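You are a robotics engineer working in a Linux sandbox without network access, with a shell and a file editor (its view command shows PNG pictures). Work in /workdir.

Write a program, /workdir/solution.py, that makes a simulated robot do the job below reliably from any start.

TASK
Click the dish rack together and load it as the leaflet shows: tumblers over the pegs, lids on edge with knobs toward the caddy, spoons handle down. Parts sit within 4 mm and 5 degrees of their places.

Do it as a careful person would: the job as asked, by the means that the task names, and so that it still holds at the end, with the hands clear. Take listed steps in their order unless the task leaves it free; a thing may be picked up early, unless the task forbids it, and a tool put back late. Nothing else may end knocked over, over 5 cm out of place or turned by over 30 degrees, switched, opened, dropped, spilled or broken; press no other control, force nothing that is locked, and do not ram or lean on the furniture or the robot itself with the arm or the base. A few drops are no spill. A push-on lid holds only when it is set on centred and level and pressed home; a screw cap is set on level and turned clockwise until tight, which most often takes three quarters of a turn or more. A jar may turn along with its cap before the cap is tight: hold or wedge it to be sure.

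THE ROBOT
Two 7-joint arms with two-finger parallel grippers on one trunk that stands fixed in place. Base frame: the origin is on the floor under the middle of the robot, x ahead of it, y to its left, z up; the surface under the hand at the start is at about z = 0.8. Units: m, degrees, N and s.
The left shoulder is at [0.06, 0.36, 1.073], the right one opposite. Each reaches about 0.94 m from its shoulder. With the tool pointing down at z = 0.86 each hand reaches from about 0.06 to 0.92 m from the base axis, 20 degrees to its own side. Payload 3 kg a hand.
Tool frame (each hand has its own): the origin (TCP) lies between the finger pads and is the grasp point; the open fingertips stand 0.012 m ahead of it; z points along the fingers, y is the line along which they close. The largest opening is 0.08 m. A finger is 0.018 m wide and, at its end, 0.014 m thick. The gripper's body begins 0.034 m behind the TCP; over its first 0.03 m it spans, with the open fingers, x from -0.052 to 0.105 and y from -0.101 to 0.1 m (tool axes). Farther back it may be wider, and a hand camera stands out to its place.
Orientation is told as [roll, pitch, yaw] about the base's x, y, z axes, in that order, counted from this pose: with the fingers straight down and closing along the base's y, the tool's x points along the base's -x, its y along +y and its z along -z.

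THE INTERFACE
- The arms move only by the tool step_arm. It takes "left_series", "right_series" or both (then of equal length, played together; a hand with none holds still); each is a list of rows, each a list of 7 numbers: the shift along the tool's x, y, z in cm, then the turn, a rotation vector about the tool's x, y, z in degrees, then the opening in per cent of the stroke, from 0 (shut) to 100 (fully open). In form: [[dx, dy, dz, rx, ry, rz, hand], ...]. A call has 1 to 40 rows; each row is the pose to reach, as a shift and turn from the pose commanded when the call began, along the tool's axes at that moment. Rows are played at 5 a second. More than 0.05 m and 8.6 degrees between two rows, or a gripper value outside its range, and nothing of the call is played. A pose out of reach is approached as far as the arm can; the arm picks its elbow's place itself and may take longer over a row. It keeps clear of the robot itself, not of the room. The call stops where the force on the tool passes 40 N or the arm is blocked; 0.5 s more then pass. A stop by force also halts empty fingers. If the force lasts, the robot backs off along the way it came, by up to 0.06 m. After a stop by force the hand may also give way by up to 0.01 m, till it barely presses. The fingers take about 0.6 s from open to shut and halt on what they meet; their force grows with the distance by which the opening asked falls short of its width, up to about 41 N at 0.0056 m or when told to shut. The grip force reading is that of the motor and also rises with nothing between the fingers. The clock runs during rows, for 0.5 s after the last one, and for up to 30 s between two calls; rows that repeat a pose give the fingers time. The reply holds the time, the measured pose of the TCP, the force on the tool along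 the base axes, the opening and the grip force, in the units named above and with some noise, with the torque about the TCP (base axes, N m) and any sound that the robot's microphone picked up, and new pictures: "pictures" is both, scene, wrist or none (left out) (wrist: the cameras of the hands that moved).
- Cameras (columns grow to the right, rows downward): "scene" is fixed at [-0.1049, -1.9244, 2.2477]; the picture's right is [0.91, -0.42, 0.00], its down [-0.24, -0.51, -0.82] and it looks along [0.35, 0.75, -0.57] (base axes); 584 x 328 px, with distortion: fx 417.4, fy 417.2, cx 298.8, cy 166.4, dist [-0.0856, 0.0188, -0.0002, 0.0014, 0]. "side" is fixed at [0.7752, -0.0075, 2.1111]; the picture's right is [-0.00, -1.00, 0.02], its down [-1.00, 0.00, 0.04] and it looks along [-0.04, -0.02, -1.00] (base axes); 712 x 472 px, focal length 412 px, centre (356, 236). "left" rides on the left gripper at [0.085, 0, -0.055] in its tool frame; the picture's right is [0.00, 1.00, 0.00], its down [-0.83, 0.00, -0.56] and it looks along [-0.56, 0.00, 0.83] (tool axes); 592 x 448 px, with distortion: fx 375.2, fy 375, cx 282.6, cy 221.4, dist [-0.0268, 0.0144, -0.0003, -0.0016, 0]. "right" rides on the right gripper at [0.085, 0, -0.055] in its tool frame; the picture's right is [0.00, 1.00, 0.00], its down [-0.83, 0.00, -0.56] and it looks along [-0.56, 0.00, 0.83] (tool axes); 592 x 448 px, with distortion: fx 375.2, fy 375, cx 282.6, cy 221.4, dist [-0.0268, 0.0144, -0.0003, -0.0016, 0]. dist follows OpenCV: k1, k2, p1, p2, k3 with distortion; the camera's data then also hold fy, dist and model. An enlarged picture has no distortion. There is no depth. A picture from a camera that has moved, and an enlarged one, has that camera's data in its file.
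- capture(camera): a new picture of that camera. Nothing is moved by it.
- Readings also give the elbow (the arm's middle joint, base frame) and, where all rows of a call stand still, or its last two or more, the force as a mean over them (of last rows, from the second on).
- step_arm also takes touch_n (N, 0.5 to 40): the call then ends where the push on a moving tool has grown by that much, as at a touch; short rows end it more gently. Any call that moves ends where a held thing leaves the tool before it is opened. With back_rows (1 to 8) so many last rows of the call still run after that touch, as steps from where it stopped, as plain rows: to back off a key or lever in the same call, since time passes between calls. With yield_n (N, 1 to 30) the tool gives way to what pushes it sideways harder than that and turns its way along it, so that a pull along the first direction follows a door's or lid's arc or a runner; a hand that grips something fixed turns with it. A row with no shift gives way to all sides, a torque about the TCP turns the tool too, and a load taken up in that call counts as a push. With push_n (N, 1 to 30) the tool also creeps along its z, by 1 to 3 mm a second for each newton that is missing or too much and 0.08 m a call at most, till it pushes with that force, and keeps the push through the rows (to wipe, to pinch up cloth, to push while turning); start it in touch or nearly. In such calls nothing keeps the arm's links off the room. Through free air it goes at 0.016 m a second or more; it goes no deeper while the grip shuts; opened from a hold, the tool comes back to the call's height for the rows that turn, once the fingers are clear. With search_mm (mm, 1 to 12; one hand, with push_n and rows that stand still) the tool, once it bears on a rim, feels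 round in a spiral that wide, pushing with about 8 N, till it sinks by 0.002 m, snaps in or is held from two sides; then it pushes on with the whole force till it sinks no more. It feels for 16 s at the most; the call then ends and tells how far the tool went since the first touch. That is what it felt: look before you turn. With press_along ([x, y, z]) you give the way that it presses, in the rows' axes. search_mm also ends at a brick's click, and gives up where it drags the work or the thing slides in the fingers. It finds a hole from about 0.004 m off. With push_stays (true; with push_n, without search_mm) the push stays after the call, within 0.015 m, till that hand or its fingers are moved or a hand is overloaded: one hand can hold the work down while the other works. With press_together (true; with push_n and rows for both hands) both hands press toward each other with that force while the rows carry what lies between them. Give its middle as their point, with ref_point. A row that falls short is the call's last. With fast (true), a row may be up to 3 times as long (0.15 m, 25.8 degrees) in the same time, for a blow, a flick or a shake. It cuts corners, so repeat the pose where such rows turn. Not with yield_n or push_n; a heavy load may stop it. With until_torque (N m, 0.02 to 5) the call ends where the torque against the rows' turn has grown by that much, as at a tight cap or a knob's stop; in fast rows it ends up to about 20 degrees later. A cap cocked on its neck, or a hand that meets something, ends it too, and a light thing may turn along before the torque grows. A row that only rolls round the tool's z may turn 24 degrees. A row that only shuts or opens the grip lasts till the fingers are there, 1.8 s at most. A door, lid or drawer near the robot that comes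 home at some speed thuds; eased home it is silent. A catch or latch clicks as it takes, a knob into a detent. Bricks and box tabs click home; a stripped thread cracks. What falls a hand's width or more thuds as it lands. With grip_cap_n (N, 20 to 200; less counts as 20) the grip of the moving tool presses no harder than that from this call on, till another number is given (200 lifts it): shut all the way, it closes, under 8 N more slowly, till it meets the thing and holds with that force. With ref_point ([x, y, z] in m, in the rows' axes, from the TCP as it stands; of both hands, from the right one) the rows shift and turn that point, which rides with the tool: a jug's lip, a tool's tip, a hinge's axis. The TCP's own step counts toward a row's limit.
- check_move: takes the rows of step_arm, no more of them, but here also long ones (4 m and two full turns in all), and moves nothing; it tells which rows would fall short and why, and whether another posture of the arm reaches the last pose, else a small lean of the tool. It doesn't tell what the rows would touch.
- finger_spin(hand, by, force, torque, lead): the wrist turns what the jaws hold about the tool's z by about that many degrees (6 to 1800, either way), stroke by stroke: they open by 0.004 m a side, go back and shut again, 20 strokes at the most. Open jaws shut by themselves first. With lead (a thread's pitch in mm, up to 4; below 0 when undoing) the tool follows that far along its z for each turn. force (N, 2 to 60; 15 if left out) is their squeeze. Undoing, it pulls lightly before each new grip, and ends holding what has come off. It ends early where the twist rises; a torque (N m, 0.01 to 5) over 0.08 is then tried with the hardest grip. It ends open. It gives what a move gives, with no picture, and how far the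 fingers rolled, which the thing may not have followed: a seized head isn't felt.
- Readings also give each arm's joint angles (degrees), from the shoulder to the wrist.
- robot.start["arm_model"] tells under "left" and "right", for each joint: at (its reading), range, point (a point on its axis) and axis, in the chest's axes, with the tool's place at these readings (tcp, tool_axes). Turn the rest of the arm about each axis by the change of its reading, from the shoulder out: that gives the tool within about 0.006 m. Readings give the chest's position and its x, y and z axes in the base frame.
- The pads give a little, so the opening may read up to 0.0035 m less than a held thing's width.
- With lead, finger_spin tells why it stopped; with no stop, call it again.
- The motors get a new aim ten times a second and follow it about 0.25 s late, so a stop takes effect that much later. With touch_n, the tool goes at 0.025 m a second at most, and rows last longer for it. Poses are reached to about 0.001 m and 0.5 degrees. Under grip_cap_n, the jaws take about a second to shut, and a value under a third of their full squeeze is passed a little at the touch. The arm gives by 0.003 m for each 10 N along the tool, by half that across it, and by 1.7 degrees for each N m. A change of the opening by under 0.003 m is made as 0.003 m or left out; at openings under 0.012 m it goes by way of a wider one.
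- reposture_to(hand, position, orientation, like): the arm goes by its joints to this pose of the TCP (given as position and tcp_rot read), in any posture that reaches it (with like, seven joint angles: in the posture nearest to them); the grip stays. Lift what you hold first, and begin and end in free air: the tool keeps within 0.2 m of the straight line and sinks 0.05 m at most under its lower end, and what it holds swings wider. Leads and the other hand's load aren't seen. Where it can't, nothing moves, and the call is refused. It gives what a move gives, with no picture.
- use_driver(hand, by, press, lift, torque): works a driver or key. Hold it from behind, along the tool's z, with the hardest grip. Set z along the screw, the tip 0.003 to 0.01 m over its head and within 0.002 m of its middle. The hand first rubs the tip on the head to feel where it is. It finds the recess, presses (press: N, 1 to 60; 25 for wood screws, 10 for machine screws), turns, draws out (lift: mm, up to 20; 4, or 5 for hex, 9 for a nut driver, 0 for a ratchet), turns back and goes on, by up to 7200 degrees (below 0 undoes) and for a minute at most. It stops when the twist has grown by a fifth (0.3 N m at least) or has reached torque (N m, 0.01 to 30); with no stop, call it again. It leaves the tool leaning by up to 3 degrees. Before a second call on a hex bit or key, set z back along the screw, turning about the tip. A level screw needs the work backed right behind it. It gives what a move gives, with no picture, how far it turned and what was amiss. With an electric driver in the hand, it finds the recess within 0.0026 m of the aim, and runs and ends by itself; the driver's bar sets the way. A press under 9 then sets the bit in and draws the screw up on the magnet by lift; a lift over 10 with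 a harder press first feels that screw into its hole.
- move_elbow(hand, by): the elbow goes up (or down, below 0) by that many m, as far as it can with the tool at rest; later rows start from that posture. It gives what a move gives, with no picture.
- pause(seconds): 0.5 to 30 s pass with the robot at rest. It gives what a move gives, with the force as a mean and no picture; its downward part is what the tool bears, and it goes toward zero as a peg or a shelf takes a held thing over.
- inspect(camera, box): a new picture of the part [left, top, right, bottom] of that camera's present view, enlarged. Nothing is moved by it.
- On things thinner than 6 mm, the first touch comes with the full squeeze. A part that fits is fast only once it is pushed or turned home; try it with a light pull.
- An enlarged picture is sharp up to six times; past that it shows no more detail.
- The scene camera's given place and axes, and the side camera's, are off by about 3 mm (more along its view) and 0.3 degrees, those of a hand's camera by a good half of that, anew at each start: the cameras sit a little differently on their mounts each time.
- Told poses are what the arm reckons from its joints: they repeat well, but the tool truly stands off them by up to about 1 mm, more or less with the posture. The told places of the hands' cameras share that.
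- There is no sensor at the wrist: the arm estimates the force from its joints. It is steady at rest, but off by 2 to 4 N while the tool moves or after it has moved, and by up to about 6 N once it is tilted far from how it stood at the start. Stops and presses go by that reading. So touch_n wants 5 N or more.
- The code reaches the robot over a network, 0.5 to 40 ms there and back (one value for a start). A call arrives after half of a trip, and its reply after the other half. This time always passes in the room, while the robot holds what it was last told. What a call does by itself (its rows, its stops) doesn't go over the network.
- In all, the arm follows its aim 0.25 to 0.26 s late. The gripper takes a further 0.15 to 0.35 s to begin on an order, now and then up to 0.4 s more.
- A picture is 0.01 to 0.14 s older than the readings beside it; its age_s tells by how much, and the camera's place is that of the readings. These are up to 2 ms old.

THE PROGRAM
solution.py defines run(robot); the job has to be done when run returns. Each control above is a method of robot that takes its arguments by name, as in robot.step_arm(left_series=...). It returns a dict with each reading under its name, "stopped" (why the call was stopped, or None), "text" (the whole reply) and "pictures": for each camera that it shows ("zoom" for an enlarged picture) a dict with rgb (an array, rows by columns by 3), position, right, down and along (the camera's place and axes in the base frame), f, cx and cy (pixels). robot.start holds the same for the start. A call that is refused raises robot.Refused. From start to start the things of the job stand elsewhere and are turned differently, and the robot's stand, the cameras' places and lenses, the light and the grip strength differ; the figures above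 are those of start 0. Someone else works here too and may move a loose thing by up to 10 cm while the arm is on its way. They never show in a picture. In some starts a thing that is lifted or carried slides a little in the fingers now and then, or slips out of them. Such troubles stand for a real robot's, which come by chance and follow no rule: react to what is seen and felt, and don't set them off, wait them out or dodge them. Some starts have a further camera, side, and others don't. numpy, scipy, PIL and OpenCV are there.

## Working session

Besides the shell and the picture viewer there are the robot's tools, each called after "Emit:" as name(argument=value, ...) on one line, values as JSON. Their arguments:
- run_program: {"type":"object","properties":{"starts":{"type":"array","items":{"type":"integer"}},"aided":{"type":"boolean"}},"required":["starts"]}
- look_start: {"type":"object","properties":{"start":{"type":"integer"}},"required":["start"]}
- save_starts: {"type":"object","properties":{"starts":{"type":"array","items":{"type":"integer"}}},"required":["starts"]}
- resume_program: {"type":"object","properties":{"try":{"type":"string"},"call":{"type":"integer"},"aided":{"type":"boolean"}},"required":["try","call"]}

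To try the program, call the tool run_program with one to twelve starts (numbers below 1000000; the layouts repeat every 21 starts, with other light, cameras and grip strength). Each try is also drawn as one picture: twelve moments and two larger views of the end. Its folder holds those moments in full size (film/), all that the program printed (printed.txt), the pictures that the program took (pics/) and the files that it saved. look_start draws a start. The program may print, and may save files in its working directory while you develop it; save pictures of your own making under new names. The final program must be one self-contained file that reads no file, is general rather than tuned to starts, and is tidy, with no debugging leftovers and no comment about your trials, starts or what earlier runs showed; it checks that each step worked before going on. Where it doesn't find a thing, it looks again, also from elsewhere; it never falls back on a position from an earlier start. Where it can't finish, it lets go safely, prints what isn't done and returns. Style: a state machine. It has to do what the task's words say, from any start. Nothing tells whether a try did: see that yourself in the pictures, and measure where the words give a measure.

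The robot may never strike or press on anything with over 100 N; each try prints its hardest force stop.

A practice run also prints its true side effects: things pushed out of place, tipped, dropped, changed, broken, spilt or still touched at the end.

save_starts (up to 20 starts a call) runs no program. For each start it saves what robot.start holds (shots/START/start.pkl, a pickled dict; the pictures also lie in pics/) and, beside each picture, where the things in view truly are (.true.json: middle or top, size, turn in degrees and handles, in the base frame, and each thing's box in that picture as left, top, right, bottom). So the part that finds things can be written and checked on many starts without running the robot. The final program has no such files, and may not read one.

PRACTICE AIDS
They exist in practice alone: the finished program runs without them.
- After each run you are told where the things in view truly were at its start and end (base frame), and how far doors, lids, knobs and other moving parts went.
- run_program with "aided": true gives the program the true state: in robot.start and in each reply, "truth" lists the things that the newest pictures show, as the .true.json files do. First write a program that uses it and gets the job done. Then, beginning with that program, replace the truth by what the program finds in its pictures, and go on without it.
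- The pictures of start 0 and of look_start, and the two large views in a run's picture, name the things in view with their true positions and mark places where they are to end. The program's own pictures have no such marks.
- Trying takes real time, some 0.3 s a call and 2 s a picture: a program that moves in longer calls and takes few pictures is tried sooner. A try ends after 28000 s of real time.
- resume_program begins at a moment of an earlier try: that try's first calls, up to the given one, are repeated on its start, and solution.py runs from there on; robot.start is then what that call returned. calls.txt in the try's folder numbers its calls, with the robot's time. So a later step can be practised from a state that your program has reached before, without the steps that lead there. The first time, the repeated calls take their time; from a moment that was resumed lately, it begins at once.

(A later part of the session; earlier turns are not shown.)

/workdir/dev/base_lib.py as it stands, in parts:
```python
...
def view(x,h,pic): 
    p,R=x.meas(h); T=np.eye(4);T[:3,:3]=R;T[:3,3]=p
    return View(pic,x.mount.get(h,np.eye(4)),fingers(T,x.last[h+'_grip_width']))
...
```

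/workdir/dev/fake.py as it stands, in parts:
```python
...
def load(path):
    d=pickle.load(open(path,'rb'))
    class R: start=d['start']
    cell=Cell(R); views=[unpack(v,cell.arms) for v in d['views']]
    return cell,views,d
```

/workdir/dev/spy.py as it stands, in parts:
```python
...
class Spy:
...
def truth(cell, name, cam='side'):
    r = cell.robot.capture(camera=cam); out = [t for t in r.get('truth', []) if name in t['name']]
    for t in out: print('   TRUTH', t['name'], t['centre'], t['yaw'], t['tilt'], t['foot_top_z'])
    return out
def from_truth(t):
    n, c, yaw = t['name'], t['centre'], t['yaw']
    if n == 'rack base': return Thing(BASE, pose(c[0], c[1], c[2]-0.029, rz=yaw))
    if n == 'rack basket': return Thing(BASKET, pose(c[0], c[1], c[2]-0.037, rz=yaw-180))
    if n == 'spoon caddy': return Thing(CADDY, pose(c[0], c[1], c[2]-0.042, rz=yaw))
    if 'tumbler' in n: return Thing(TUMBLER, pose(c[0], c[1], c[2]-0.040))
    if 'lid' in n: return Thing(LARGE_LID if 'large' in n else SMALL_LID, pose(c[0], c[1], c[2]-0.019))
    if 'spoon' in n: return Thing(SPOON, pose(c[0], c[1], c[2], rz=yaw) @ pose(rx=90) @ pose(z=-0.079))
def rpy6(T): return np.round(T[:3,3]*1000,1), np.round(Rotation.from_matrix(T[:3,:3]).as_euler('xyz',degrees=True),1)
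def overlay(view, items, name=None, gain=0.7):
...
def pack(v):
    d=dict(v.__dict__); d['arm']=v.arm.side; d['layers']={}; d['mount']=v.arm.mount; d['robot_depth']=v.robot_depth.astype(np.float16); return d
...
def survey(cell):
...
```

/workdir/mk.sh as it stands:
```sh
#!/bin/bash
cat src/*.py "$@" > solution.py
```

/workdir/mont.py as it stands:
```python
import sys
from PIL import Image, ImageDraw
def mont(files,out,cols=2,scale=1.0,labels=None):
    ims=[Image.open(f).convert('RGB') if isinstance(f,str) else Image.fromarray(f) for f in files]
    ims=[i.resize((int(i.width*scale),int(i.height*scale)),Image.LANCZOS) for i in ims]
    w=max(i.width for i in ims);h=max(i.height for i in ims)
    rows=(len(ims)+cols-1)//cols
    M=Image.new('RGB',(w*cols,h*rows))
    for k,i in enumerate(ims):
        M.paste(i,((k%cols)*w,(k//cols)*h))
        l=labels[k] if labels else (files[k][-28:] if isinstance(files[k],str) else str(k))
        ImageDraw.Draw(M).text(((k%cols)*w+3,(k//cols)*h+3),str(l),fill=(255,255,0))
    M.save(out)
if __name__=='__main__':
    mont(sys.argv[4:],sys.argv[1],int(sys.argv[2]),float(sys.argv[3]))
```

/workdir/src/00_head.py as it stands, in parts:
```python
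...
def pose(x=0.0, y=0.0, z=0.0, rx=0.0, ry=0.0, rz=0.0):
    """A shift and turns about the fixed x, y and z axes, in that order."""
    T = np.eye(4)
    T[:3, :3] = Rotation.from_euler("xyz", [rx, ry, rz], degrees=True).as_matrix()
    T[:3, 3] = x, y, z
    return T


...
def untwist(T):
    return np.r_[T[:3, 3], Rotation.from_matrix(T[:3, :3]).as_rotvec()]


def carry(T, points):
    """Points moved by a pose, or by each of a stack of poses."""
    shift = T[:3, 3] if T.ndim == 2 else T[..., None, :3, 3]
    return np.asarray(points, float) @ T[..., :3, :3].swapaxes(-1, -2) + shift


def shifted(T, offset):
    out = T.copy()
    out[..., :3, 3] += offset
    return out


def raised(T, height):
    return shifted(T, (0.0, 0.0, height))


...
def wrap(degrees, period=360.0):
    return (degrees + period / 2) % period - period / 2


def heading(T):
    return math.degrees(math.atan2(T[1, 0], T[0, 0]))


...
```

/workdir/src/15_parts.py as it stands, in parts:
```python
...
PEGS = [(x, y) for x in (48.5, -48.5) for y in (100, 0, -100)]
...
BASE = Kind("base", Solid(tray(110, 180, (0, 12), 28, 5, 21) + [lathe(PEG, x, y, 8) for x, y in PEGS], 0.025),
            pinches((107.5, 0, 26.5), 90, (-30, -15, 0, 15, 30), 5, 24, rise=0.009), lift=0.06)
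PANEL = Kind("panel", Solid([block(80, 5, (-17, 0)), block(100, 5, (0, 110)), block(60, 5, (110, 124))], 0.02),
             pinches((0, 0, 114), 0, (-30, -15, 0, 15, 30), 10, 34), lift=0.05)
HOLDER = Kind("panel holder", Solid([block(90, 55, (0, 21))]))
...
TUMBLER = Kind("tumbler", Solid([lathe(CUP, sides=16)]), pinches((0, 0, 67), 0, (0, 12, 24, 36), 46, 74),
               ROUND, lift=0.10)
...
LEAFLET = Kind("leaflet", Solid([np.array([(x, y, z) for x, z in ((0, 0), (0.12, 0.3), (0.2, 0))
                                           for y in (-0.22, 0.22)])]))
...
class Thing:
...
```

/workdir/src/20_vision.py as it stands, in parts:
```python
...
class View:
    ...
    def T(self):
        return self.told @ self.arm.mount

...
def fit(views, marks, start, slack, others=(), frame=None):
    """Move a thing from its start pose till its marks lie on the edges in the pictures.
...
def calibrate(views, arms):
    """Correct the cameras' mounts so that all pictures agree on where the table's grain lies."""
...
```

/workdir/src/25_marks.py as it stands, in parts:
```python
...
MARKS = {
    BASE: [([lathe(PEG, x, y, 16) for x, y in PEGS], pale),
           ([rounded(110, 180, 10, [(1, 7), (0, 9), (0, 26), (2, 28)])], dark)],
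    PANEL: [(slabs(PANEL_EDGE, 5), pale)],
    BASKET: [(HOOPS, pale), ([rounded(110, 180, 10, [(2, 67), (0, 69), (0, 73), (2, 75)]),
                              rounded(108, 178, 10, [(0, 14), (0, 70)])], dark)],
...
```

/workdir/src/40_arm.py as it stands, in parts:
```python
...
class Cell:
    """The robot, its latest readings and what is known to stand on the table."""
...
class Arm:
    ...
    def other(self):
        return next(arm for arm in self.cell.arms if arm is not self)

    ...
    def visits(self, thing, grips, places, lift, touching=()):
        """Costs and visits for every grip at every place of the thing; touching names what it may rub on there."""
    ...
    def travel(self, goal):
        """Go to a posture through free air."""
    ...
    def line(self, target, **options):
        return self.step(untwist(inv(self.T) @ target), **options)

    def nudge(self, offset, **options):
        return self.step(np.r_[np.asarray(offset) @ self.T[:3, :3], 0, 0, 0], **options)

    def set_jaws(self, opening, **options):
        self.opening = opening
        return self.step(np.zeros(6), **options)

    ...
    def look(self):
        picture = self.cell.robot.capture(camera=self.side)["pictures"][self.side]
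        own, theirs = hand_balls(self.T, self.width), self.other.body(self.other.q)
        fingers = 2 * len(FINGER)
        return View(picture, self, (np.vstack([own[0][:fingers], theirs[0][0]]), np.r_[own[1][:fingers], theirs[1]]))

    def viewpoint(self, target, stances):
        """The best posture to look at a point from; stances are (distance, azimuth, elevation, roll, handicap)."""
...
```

View /workdir/v/a.png

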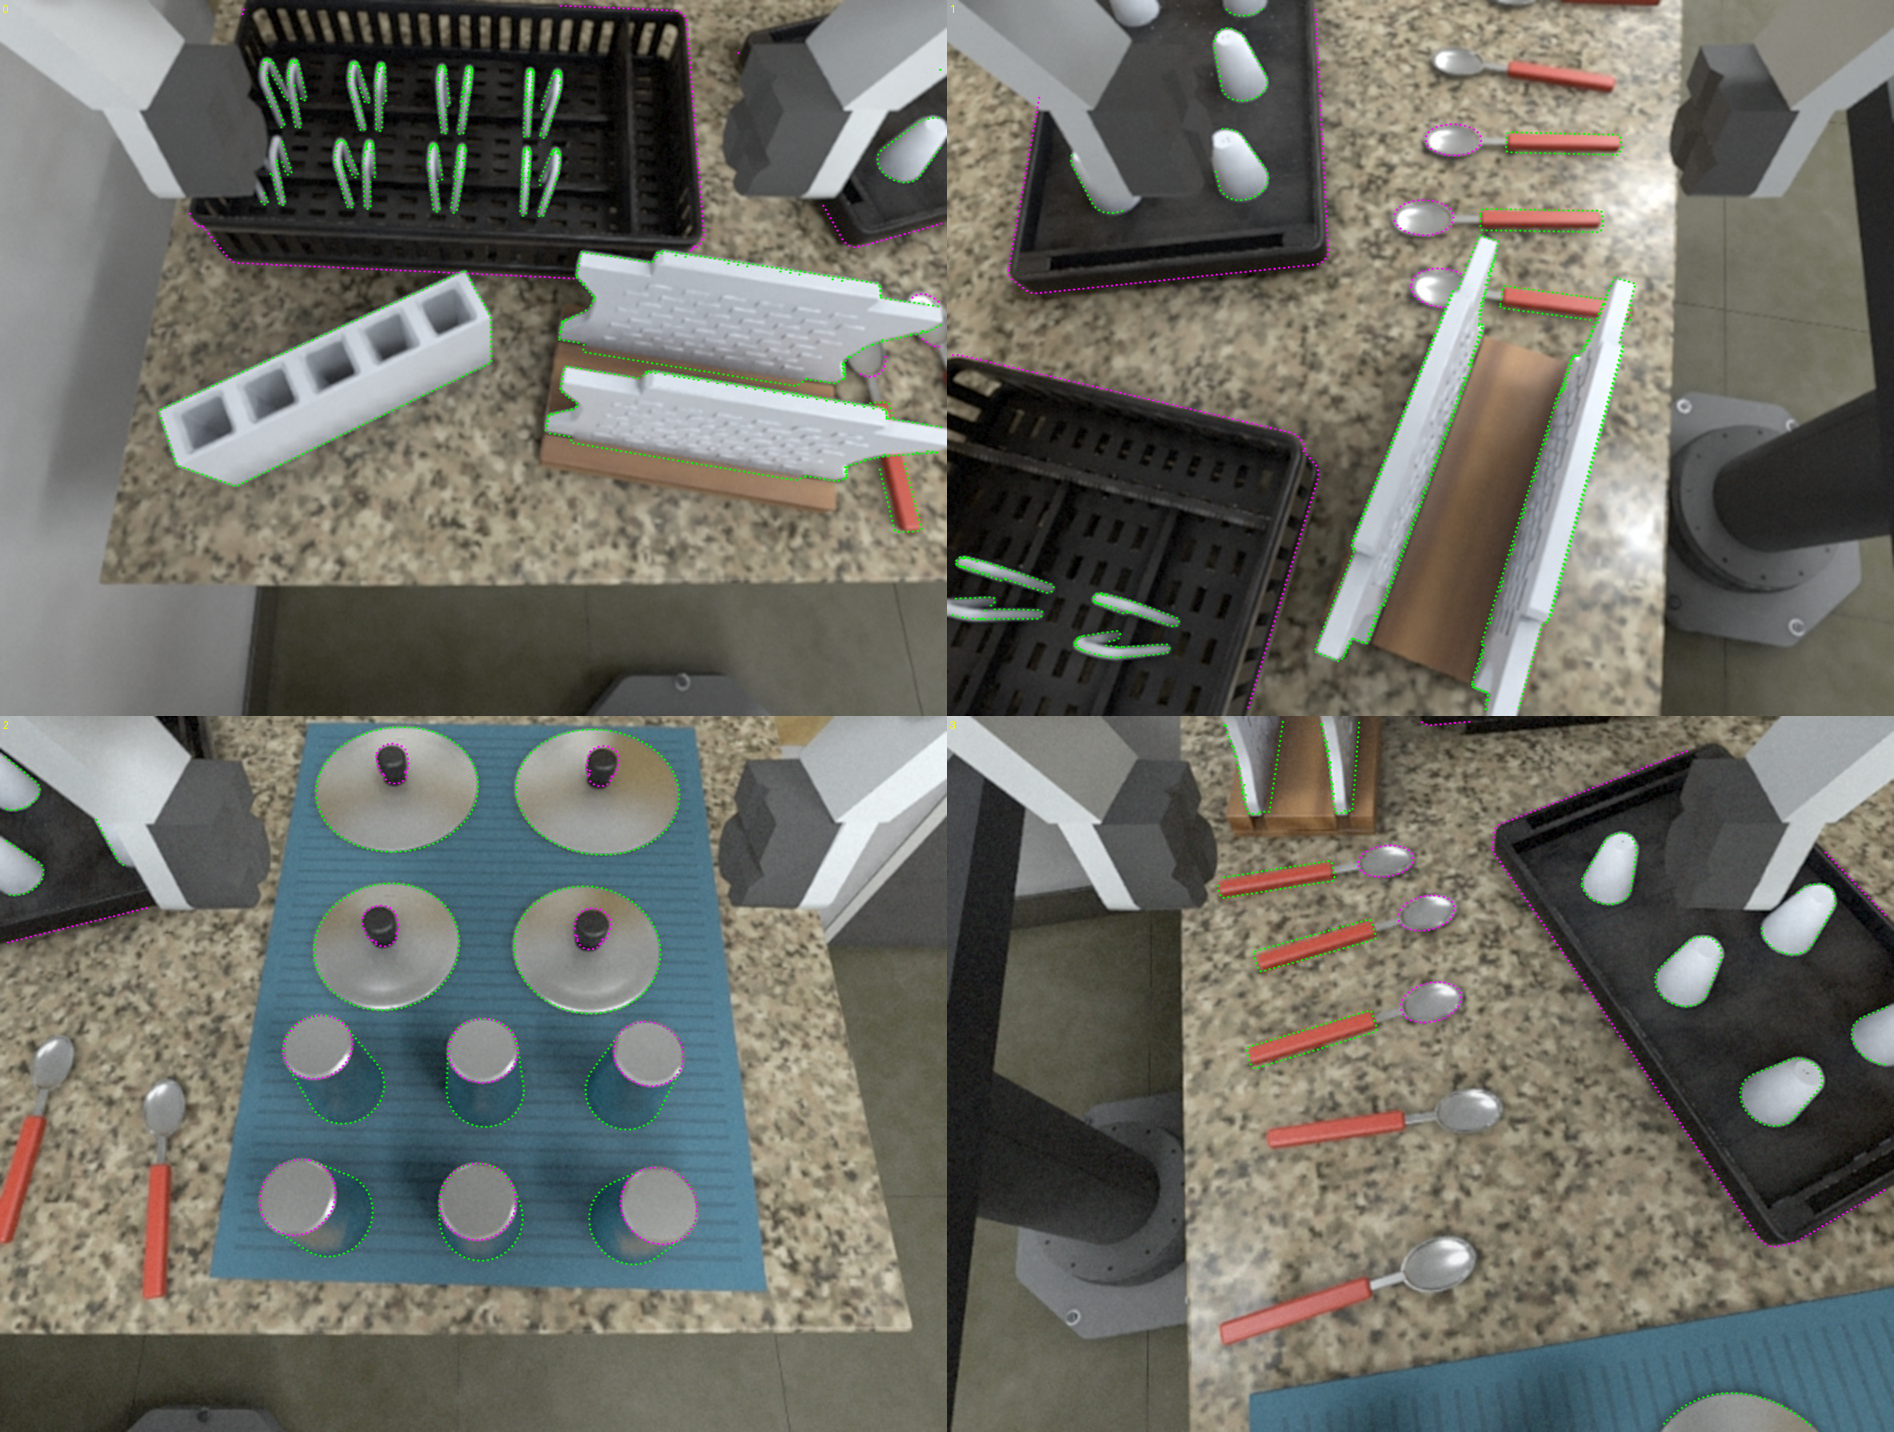

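```bash
cd /workdir && cat > dev/exp.py <<'E'
def twins(kind,T): return np.array([T@pose(rz=a) for a in kind.twins])
def choose(cell,thing,goal,arms,touching=(),lift=None,grips=None,on=()):
    best=(np.inf,); grips=grips or thing.kind.grips
    for arm in arms:
        starts,ends=twins(thing.kind,thing.T),twins(thing.kind,goal)
        a,va=arm.visits(thing,grips,starts,thing.kind.lift,on); b,vb=arm.visits(thing,grips,ends,lift or thing.kind.lift,touching)
        c=a.min(1)+b.min(1)+[g.cost for g in grips]; g=c.argmin()
        if c[g]<best[0]: i,j=a[g].argmin(),b[g].argmin(); best=(c[g],arm,grips[g],starts[i],va[g,i],ends[j],vb[g,j],g)
    print('CHOOSE',thing.kind.name,round(best[0],2),best[1].side if len(best)>1 else None,best[-1])
    return best[1:7]
def others(cell,th): return [t for t in cell.things if t is not th]
NP=[0]
def refit(cell,views,th,slack,frame=None,tag='',keep=True):
    fr=pose(*carry(th.T,th.kind.solid.middle)) if frame is None else frame
    m=fit(views,MARKS[th.kind],th.T,slack,others(cell,th),fr)
    d=untwist(inv(fr)@m.T@inv(th.T)@fr)
    print(f'   FIT {tag} {th.kind.name} d={np.round(d[:3]*1000,1)} {np.round(np.degrees(d[3:]),1)} sup={m.support:.2f} n={m.points}')
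    if keep: th.T=m.T
    return m
def snap(cell,view,name):
    NP[0]+=1; overlay(view,[(t.kind,t.T,others(cell,t)) for t in cell.things if t.kind in MARKS],f'o{NP[0]:02d}_{name}.jpg')
    _pickle.dump(dict(view=pack(view),things=[(t.kind.name,t.T) for t in cell.things],tool=view.arm.T),open(f'o{NP[0]:02d}_{name}.pkl','wb'))
def pick(cell,arm,th,grip,start,visit):
    th.T=start
    if arm.opening<0.079: arm.set_jaws(0.08)
    arm.travel(visit.q_empty); v=arm.look(); refit(cell,[v],th,(0.005,0.005,0.0005,0.3,0.3,3),tag='hover')
    contact=th.T@grip.T; way=visit.empty[:3,3]-visit.contact[:3,3]
    arm.opening=grip.opening; arm.line(shifted(contact,0.3*way),pace=0.025); arm.line(contact,touch_n=10); arm.set_jaws(0)
    arm.load,arm.held=th,inv(arm.T)@th.T
    arm.nudge((0,0,0.01),pace=0.01); arm.nudge((0,0,th.kind.lift-0.01),pace=0.03)
def inhand(cell,arm,views,slack=(0.004,0.001,0.004,1,5,1),tag='',keep=True):
    m=refit(cell,views,arm.load,slack,arm.T,'inhand '+tag,keep)
    if keep: arm.held=inv(arm.T)@m.T
def watch(cell,arm,target,az,els=(25,35),dist=0.42):
    q=arm.viewpoint(target,[(dist,az+a,el,0,abs(a)/60) for a in (0,-15,15,-30,30) for el in els]); arm.travel(q); return arm.look()
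def release(cell,arm,grip,visit):
    arm.load=None; arm.set_jaws(grip.opening); arm.nudge(visit.empty[:3,3]-visit.contact[:3,3],pace=0.025)
def save(cell,name):
    _pickle.dump(dict(things=[(t.kind.name,t.T) for t in cell.things],arms=[(a.mount,a.opening,a.held,cell.things.index(a.load) if a.load else None) for a in cell.arms],start={k:v for k,v in cell.start0.items() if k!='pictures'}),open(name+'.pkl','wb')); print('SAVED',name,'after call',cell.robot.n)
def restore(robot,path,quiet=False):
    d=_pickle.load(open(path,'rb')); spy=Spy(robot,quiet); spy.start=d['start']; cell=Cell(spy); cell.reading=robot.start; cell.start0=d['start']
    kinds={k.name:k for k in globals().values() if isinstance(k,Kind)}
    cell.things=[Thing(kinds[n],T) for n,T in d['things']]
    for a,(m,o,h,l) in zip(cell.arms,d['arms']): a.mount,a.opening,a.held,a.load=m,o,h,(None if l is None else cell.things[l])
    return cell
E
cat > dev/e7.py <<'E'
def run(robot):
    cell=Cell(Spy(robot,quiet=True)); L,R=cell.arms; cell.start0=robot.start
    views=survey(cell); calibrate(views,cell.arms); R.travel(R.home)
    cell.things=[from_truth(t) for t in robot.start['truth']]
    n=np.array([0.98498,-0.17267,0]); o=np.array([0.46956,0.19458,0.824])
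    cell.things+=[Thing(PANEL,pose(*(o+n*k),rz=80.06)) for k in (0.005,0.075)]+[Thing(HOLDER,pose(*(o+n*0.04-(0,0,0.024)),rz=80.06)),Thing(LEAFLET,pose(0.96,-0.51,0.8))]
    of=lambda k:[t for t in cell.things if t.kind is k]
    base=of(BASE)[0]
    arm,grip,start,va,end,vb=choose(cell,base,pose(0.745,-0.115,0.8),[R])
    pick(cell,arm,base,grip,start,va); arm.travel(vb.q_loaded); v=arm.look(); inhand(cell,arm,[v],(0.003,0.002,0.003,4,3,1)); snap(cell,v,'base')
    arm.line(raised(end@grip.T,0.01)); arm.nudge((0,0,-0.01),pace=0.005); release(cell,arm,grip,vb); base.T=end
    v=watch(cell,R,base.T[:3,3],20,(60,70),0.36); refit(cell,[v],base,(0.005,0.005,0,0,0,3)); truth(cell,'base')
    if abs(wrap(heading(base.T)))>90: base.T=base.T@pose(rz=180)
    for panel,s,arm in zip(of(PANEL),(-1,1),(R,L)):
        arm.other.travel(arm.other.home)
        arm,grip,start,va,end,vb=choose(cell,panel,base.T@pose(0,s*0.1695,0.032),[arm],[base],0.07,on=of(HOLDER))
        pick(cell,arm,panel,grip,start,va); arm.travel(vb.q_loaded); v=arm.look()
        w=watch(cell,arm.other,end[:3,3]+(0,0,0.07),90*s,(25,35),0.45)
        inhand(cell,arm,[v],tag='own',keep=False); inhand(cell,arm,[w],tag='watch',keep=False); inhand(cell,arm,[v,w]); refit(cell,[v],base,(0.005,0.005,0,0,0,3),keep=False); refit(cell,[w],base,(0.005,0.005,0,0,0,3),keep=False)
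        snap(cell,v,'panel'); snap(cell,w,'panelw')
        contact=end@inv(arm.held); print('contact',rpy6(contact)); cell.robot.quiet=False
        arm.line(raised(contact,0.025)); arm.line(raised(contact,0.025)); arm.nudge((0,0,-0.03),touch_n=8); total=0
        for k in range(9):
            r=arm.nudge((0,0,-0.002),hold=1); total+=0.002
            if r['stopped']: total=0
            if 'snap' in r['text'] or r['stopped']: break
        arm.nudge((0,0,total)); cell.robot.quiet=True; release(cell,arm,grip,vb); panel.T=end
        w=arm.other.look(); refit(cell,[w],panel,(0.003,0.003,0.004,2,2,2),keep=False); snap(cell,w,'panelseated')
    L.travel(L.home); save(cell,'a')
    cups=sorted(of(TUMBLER),key=lambda t:-t.T[1,3])
    for k,((x,y),cup) in enumerate(zip(PEGS,cups)):
        arm,grip,start,va,end,vb=choose(cell,cup,base.T@pose(x/1000,y/1000,0.012),[R],[base])
        pick(cell,arm,cup,grip,start,va); arm.travel(vb.q_loaded); v=arm.look(); inhand(cell,arm,[v]); refit(cell,[v],base,(0.005,0.005,0,0,0,3),keep=False); snap(cell,v,'cup')
        contact=end@inv(arm.held); cell.robot.quiet=False
        arm.line(raised(contact,0.012),pace=0.025); arm.line(raised(contact,-0.005),touch_n=7); print('contact',rpy6(contact)[0]); cell.robot.quiet=True
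        release(cell,arm,grip,vb); cup.T=end; v=arm.look(); refit(cell,[v],cup,(0.005,0.005,0.0005,0.3,0.3,0),keep=False); snap(cell,v,'cupset')
    R.travel(R.home); print([rpy6(t.T)[0] for t in cups]); truth(cell,'tumbler'); truth(cell,'base'); save(cell,'b')
E
./mk.sh dev/spy.py dev/exp.py dev/e7.py; python3 -c "import solution"
```

```text
(no output)
```

Emit:
run_program(starts=[3], aided=true)

```text
start 3: the program ran to its end; ended at 256 s after 199 calls; force stops 0; side effects: none; picture: runs/011_start3/film.png
truly, at the start (base frame, m): rack base middle [0.797, -0.098, 0.829], turned -163.0 degrees; small tumbler middle [0.467, -0.405, 0.844], turned -91.0 degrees; small tumbler middle [0.464, -0.51, 0.844], turned -91.0 degrees; small tumbler middle [0.461, -0.615, 0.844], turned -91.0 degrees; small tumbler middle [0.562, -0.408, 0.844], turned -91.0 degrees; small tumbler middle [0.559, -0.513, 0.844], turned -91.0 degrees; small tumbler middle [0.556, -0.618, 0.844], turned -91.0 degrees; rack basket middle [0.726, 0.358, 0.837], turned 177.0 degrees; large washed lid middle [0.856, -0.43, 0.823], turned -91.0 degrees; large washed lid middle [0.851, -0.615, 0.823], turned -91.0 degrees; small washed lid middle [0.686, -0.431, 0.823], turned -91.0 degrees; small washed lid middle [0.682, -0.596, 0.823], turned -91.0 degrees; spoon caddy middle [0.517, 0.431, 0.842], turned -63.0 degrees; red-handled spoon middle [0.5, 0.044, 0.805], turned 92.0 degrees; red-handled spoon middle [0.526, -0.021, 0.805], turned 100.0 degrees; red-handled spoon middle [0.516, -0.099, 0.805], turned 99.0 degrees
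truly, at the end (base frame, m): rack base middle [0.745, -0.117, 0.829], turned -180.0 degrees; small tumbler middle [0.794, -0.018, 0.854], turned -166.0 degrees; small tumbler middle [0.794, -0.216, 0.854], turned 73.0 degrees; small tumbler middle [0.697, -0.116, 0.854], turned 59.0 degrees; small tumbler middle [0.792, -0.119, 0.854], turned 163.0 degrees; small tumbler middle [0.591, -0.45, 0.844], turned -91.0 degrees; small tumbler middle [0.696, -0.215, 0.854], turned 119.0 degrees; rack basket middle [0.726, 0.358, 0.837], turned 177.0 degrees; large washed lid middle [0.856, -0.43, 0.823], turned -91.0 degrees; large washed lid middle [0.851, -0.615, 0.823], turned -91.0 degrees; small washed lid middle [0.686, -0.431, 0.823], turned -91.0 degrees; small washed lid middle [0.682, -0.596, 0.823], turned -91.0 degrees; spoon caddy middle [0.517, 0.431, 0.842], turned -63.0 degrees; red-handled spoon middle [0.5, 0.044, 0.805], turned 92.0 degrees; red-handled spoon middle [0.526, -0.021, 0.805], turned 100.0 degrees; red-handled spoon middle [0.516, -0.099, 0.805], turned 99.0 degrees
0 n=264
   FIT inhand  tumbler d=[ 3.6  1.3 -2.3] [-0.5 -4.3  0. ] sup=0.17 n=302
   FIT  base d=[-0.7 -0.1  0. ] [ 0.   0.  -0.1] sup=0.89 n=79
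#158 t=201.7 r step p=[0.7002, -0.0122, 0.8908] r=[-0.4, -7.8, 75.5] F=[0.3, 1.1, 0.2] w=0.0
#159 t=202.9 r step p=[0.7, -0.0125, 0.8724] r=[-0.4, -7.8, 74.9] F=[1.1, 0.9, 0.3] w=0.0
contact [700.  -12.3 878. ]
   FIT  tumbler d=[-0.9 -3.2 -0.1] [-0.  0. -0.] sup=0.07 n=267
CHOOSE tumbler 0.8 right 3
   FIT hover tumbler d=[ 1.3 -0.2 -0.1] [-0.  -0.1 -0. ] sup=0.77 n=219
   FIT inhand  tumbler d=[ 0.3  1.  -0.3] [ 0.2 -0.2  0. ] sup=0.78 n=262
   FIT  base d=[-0.2 -1.9  0. ] [-0.   0.  -0.4] sup=0.54 n=261
#175 t=224.2 r step p=[0.6974, -0.1158, 0.892] r=[0.3, 12.4, 119.7] F=[0.5, 0.3, 0.7] w=0.0468
#176 t=225.5 r step p=[0.6984, -0.1159, 0.8814] r=[0.4, 12.3, 120.2] F=[0.7, -0.2, 1.4] w=0.0468 stopped in row 1 (right hand): the force on the tool changed by as much as was asked; the commanded pose now lies on the row's line, as far along as the tool go
contact [ 697.7 -115.8  879.1]
   FIT  tumbler d=[-0.1  0.   0.5] [ 0.1  0.  -0. ] sup=0.51 n=216
CHOOSE tumbler 1.17 right 2
   FIT hover tumbler d=[-0.4 -0.4 -0.1] [ 0.1  0.  -0.3] sup=0.76 n=264
   FIT inhand  tumbler d=[-0.8  0.2 -0.4] [ 0.8  0.1 -0.1] sup=0.63 n=274
   FIT  base d=[ 1.1 -1.3  0. ] [-0.   0.   0.5] sup=0.84 n=77
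#192 t=249.2 r step p=[0.6955, -0.2157, 0.89] r=[0.6, -12.1, -60.3] F=[0.1, 0.6, 0.0] w=0.0468
#193 t=250.5 r step p=[0.6964, -0.2149, 0.8807] r=[1.0, -12.4, -60.4] F=[1.6, 0.6, 0.6] w=0.0468 stopped in row 1 (right hand): the force on the tool changed by as much as was asked; the commanded pose now lies on the row's line, as far along as the tool go
contact [ 696.  -215.5  878.7]
   FIT  tumbler d=[ 1.6 -0.3  0.8] [-0.1 -0.1  0. ] sup=0.44 n=261
[array([794.1, -16.3, 812. ]), array([ 793.9, -116.3,  812. ]), array([ 793.6, -216.3,  812. ]), array([697.1, -16. , 812. ]), array([ 696.9, -116. ,  812. ]), array([ 696.6, -216. ,  812. ])]
   TRUTH small tumbler [0.794, -0.018, 0.854] -166.0 180 [0.814, 0.894]
   TRUTH small tumbler [0.794, -0.216, 0.854] 73.0 180 [0.814, 0.894]
   TRUTH small tumbler [0.697, -0.116, 0.854] 59.0 180 [0.814, 0.894]
   TRUTH small tumbler [0.792, -0.119, 0.854] 163.0 180 [0.814, 0.894]
   TRUTH small tumbler [0.591, -0.45, 0.844] -91.0 180 [0.804, 0.884]
   TRUTH small tumbler [0.696, -0.215, 0.854] 119.0 180 [0.814, 0.894]
   TRUTH rack base [0.745, -0.117, 0.829] -180.0 0 [0.8, 0.859]
SAVED b after call 199
```

```bash
cd /workdir && head -n 88 runs/011_start3/printed.txt | cut -c1-150; cd runs/011_start3; ls *.jpg; python3 ../../mont.py ../../v/a.png 4 0.42 o0[1-9]*.jpg o1[3-5]*.jpg
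```

```text
CHOOSE base 0.93 right 5
   FIT hover base d=[0.2 0.3 1. ] [ 0.1  0.1 -0.2] sup=0.86 n=441
   FIT inhand  base d=[-0.1  0.6 -0.5] [-1.6 -0.3  0.1] sup=0.91 n=101
   FIT  base d=[ 0.4 -1.1  0. ] [-0.  -0.  -0.2] sup=0.75 n=681
   TRUTH rack base [0.744, -0.117, 0.829] 180.0 0 [0.8, 0.859]
CHOOSE panel 0.62 right 4
   FIT hover panel d=[ 0.8  0.7 -0.3] [0.  0.1 0.1] sup=0.81 n=664
   FIT inhand own panel d=[-3.8  0.1  3.5] [-0.3 -2.4  0.1] sup=0.77 n=338
   FIT inhand watch panel d=[0.5 0.2 0. ] [-0.4  0.1 -0. ] sup=0.64 n=212
   FIT inhand  panel d=[0.6 0.3 0.5] [ 0.3 -0.1 -0.3] sup=0.34 n=536
   FIT  base d=[0.  0.6 0. ] [-0. -0.  0.] sup=0.76 n=355
   FIT  base d=[-1.8 -1.8  0. ] [ 0.   0.  -0.1] sup=0.86 n=381
contact (array([ 745.3, -286.1,  946.2]), array([ 1.796e+02, -1.000e-01,  1.794e+02]))
#54 t=71.0 r step p=[0.7449, -0.2857, 0.9709] r=[0.5, 0.0, -0.5] F=[-0.2, 0.1, -0.2] w=0.0101
#55 t=71.7 r step p=[0.745, -0.2857, 0.9712] r=[0.5, 0.0, -0.5] F=[-0.2, 0.0, -0.4] w=0.0101
#56 t=73.5 r step p=[0.746, -0.286, 0.9475] r=[0.5, -0.1, -0.5] F=[-1.2, 1.0, 0.8] w=0.0101 stopped in row 1 (right hand): the force on the tool chang
#57 t=74.5 r step p=[0.7459, -0.2858, 0.9473] r=[0.4, -0.2, -0.5] F=[-2.5, 0.9, 3.5] w=0.0101
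#58 t=75.4 r step p=[0.7455, -0.2856, 0.947] r=[0.4, -0.3, -0.7] F=[-1.6, 2.2, 5.0] w=0.0101
#59 t=76.3 r step p=[0.7454, -0.2857, 0.9468] r=[0.3, -0.3, -0.6] F=[-3.5, 2.1, 8.3] w=0.0101
#60 t=77.2 r step p=[0.7456, -0.2852, 0.9464] r=[0.1, -0.2, -0.6] F=[-4.1, 2.0, 11.5] w=0.0101
#61 t=78.1 r step p=[0.7452, -0.2851, 0.9454] r=[0.1, -0.4, -0.6] F=[-7.2, 1.4, 13.3] w=0.0101 heard: snap
#62 t=78.8 r step p=[0.7448, -0.286, 0.9456] r=[0.2, -0.1, -0.6] F=[-0.8, 1.7, -3.0] w=0.0101
   FIT  panel d=[-0.9  0.8 -0.2] [-0.1  0.1 -0.4] sup=0.72 n=160
CHOOSE panel 0.87 left 7
   FIT hover panel d=[ 0.   0.7 -0.4] [ 0.1  0.  -0. ] sup=0.86 n=883
   FIT inhand own panel d=[-1.6  0.4  2.9] [ 0.2 -3.3 -0.1] sup=0.84 n=411
   FIT inhand watch panel d=[-1.6  0.2  0.6] [-0.6 -0.1 -0.4] sup=0.75 n=204
   FIT inhand  panel d=[-1.4  0.3  3.4] [ 0.7 -1.2  0.1] sup=0.69 n=602
   FIT  base d=[-1.3 -2.3  0. ] [0.  0.  0.1] sup=0.73 n=399
   FIT  base d=[-1.3 -1.7  0. ] [-0.   0.   0.2] sup=0.93 n=380
contact (array([746.2,  53.1, 949.7]), array([179.1, -16.3,   0.3]))
#79 t=100.0 l step p=[0.7456, 0.0528, 0.9745] r=[1.3, 16.3, -179.8] F=[-0.3, 0.3, 0.3] w=0.0101
#80 t=100.8 l step p=[0.7468, 0.0535, 0.9747] r=[0.8, 16.4, -179.4] F=[0.4, 0.5, -0.8] w=0.0101
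#81 t=102.4 l step p=[0.7467, 0.053, 0.9587] r=[0.8, 16.7, -179.3] F=[1.1, 0.9, -0.1] w=0.0101 stopped in row 1 (left hand): the force on the tool cha
#82 t=103.3 l step p=[0.7469, 0.0535, 0.9579] r=[1.0, 16.5, -179.3] F=[-0.3, -0.5, 2.3] w=0.0101
#83 t=104.3 l step p=[0.7466, 0.0532, 0.9576] r=[0.9, 16.6, -179.3] F=[-1.3, 0.3, 4.4] w=0.0101
#84 t=105.2 l step p=[0.7463, 0.0527, 0.9572] r=[0.8, 16.9, -179.3] F=[-3.5, -0.1, 8.1] w=0.0101
#85 t=106.1 l step p=[0.746, 0.053, 0.957] r=[0.9, 17.0, -179.2] F=[-4.4, 0.0, 9.7] w=0.0101
#86 t=107.0 l step p=[0.7463, 0.0529, 0.9538] r=[0.9, 16.7, -179.4] F=[-0.7, 0.0, 8.8] w=0.0101
#87 t=107.9 l step p=[0.7464, 0.0526, 0.9538] r=[0.8, 16.6, -179.4] F=[-0.6, 0.0, 13.3] w=0.0101
#88 t=108.8 l step p=[0.7465, 0.0527, 0.9538] r=[0.9, 16.6, -179.4] F=[-2.5, 0.5, 16.7] w=0.0101
#89 t=109.7 l step p=[0.7465, 0.0526, 0.9537] r=[0.9, 16.7, -179.4] F=[-2.5, 0.6, 18.9] w=0.0101
#90 t=110.7 l step p=[0.7465, 0.0524, 0.9537] r=[0.8, 16.7, -179.4] F=[-3.4, 1.0, 21.7] w=0.0101
#91 t=111.4 l step p=[0.7468, 0.0537, 0.958] r=[0.8, 16.1, -179.3] F=[1.7, -1.0, -0.6] w=0.0101
   FIT  panel d=[-0.1 -1.4  1.2] [-0.5 -3.  -0.1] sup=0.27 n=162
SAVED a after call 95
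CHOOSE tumbler 2.05 right 4
   FIT hover tumbler d=[-0.1 -1.9  0.3] [0.1 0.2 0.1] sup=0.77 n=240
   FIT inhand  tumbler d=[-2.3  0.8  0.9] [ 1.2  2.1 -0.6] sup=0.59 n=393
   FIT  base d=[-0.8 -0.1  0. ] [ 0.  -0.   0.4] sup=0.98 n=104
#107 t=135.9 r step p=[0.7938, -0.0198, 0.8918] r=[1.7, -26.0, 74.1] F=[0.0, 0.3, -0.3] w=0.047
#108 t=137.4 r step p=[0.7942, -0.0188, 0.8801] r=[1.6, -26.1, 74.3] F=[0.3, 1.4, 0.1] w=0.047 stopped in row 1 (right hand): the force on the tool ch
contact [794.2 -19.  878.8]
   FIT  tumbler d=[ 0.2 -0.1  0.3] [ 0.2 -0.  -0. ] sup=0.46 n=239
CHOOSE tumbler 0.96 right 2
   FIT hover tumbler d=[-0.2 -0.8 -0.1] [ 0.  -0.   0.4] sup=0.72 n=266
   FIT inhand  tumbler d=[-2.6  0.   2.3] [ 0.2  2.2 -0.1] sup=0.67 n=270
   FIT  base d=[ 0.7 -0.1  0. ] [ 0.  -0.   0.6] sup=0.58 n=256
#124 t=158.6 r step p=[0.791, -0.1187, 0.8924] r=[0.2, -14.3, 29.7] F=[-0.8, 0.8, 0.2] w=0.0456
#125 t=160.2 r step p=[0.7921, -0.118, 0.881] r=[0.2, -14.3, 29.7] F=[0.0, 0.5, -0.1] w=0.0456 stopped in row 1 (right hand): the force on the tool ch
contact [ 791.5 -118.4  880.7]
   FIT  tumbler d=[-1.2 -1.1  0.5] [ 0.1 -0.1  0. ] sup=0.45 n=266
CHOOSE tumbler 1.83 right 7
   FIT hover tumbler d=[ 1.1 -0.7  0.4] [-0. -0.  0.] sup=0.93 n=202
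   FIT inhand  tumbler d=[0.4 0.8 0.4] [ 0.  -0.2  0. ] sup=0.90 n=288
   FIT  base d=[ 0.2 -0.2  0. ] [-0.   0.  -0.9] sup=0.39 n=100
#141 t=179.7 r step p=[0.7944, -0.2158, 0.8914] r=[0.0, 36.2, 119.9] F=[0.6, -1.1, 0.6] w=0.0456
#142 t=181.0 r step p=[0.795, -0.2154, 0.8814] r=[0.3, 36.4, 119.7] F=[1.1, -1.3, 1.0] w=0.0456 stopped in row 1 (right hand): the force on the tool c
contact [ 794.4 -215.8  878.8]
   FIT  tumbler d=[0.  0.5 0.4] [-0.  0.  0.] sup=0.53 n=200
CHOOSE tumbler 0.83 right 2
   FIT hover tumbler d=[-0.2 -0.9 -0.1] [0.  0.1 0.4] sup=0.70 n=264
   FIT inhand  tumbler d=[ 3.6  1.3 -2.3] [-0.5 -4.3  0. ] sup=0.17 n=302
   FIT  base d=[-0.7 -0.1  0. ] [ 0.   0.  -0.1] sup=0.89 n=79
#158 t=201.7 r step p=[0.7002, -0.0122, 0.8908] r=[-0.4, -7.8, 75.5] F=[0.3, 1.1, 0.2] w=0.0
#159 t=202.9 r step p=[0.7, -0.0125, 0.8724] r=[-0.4, -7.8, 74.9] F=[1.1, 0.9, 0.3] w=0.0
contact [700.  -12.3 878. ]
   FIT  tumbler d=[-0.9 -3.2 -0.1] [-0.  0. -0.] sup=0.07 n=267
CHOOSE tumbler 0.8 right 3
   FIT hover tumbler d=[ 1.3 -0.2 -0.1] [-0.  -0.1 -0. ] sup=0.77 n=219
   FIT inhand  tumbler d=[ 0.3  1.  -0.3] [ 0.2 -0.2  0. ] sup=0.78 n=262
   FIT  base d=[-0.2 -1.9  0. ] [-0.   0.  -0.4] sup=0.54 n=261
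#175 t=224.2 r step p=[0.6974, -0.1158, 0.892] r=[0.3, 12.4, 119.7] F=[0.5, 0.3, 0.7] w=0.0468
#176 t=225.5 r step p=[0.6984, -0.1159, 0.8814] r=[0.4, 12.3, 120.2] F=[0.7, -0.2, 1.4] w=0.0468 stopped in row 1 (right hand): the force on the tool 
contact [ 697.7 -115.8  879.1]
   FIT  tumbler d=[-0.1  0.   0.5] [ 0.1  0.  -0. ] sup=0.51 n=216
CHOOSE tumbler 1.17 right 2
   FIT hover tumbler d=[-0.4 -0.4 -0.1] [ 0.1  0.  -0.3] sup=0.76 n=264
o01_base.jpg
o02_panel.jpg
o03_panelw.jpg
o04_panelseated.jpg
o05_panel.jpg
o06_panelw.jpg
o07_panelseated.jpg
o08_cup.jpg
o09_cupset.jpg
o10_cup.jpg
o11_cupset.jpg
o12_cup.jpg
o13_cupset.jpg
o14_cup.jpg
o15_cupset.jpg
o16_cup.jpg
o17_cupset.jpg
o18_cup.jpg
o19_cupset.jpg
```

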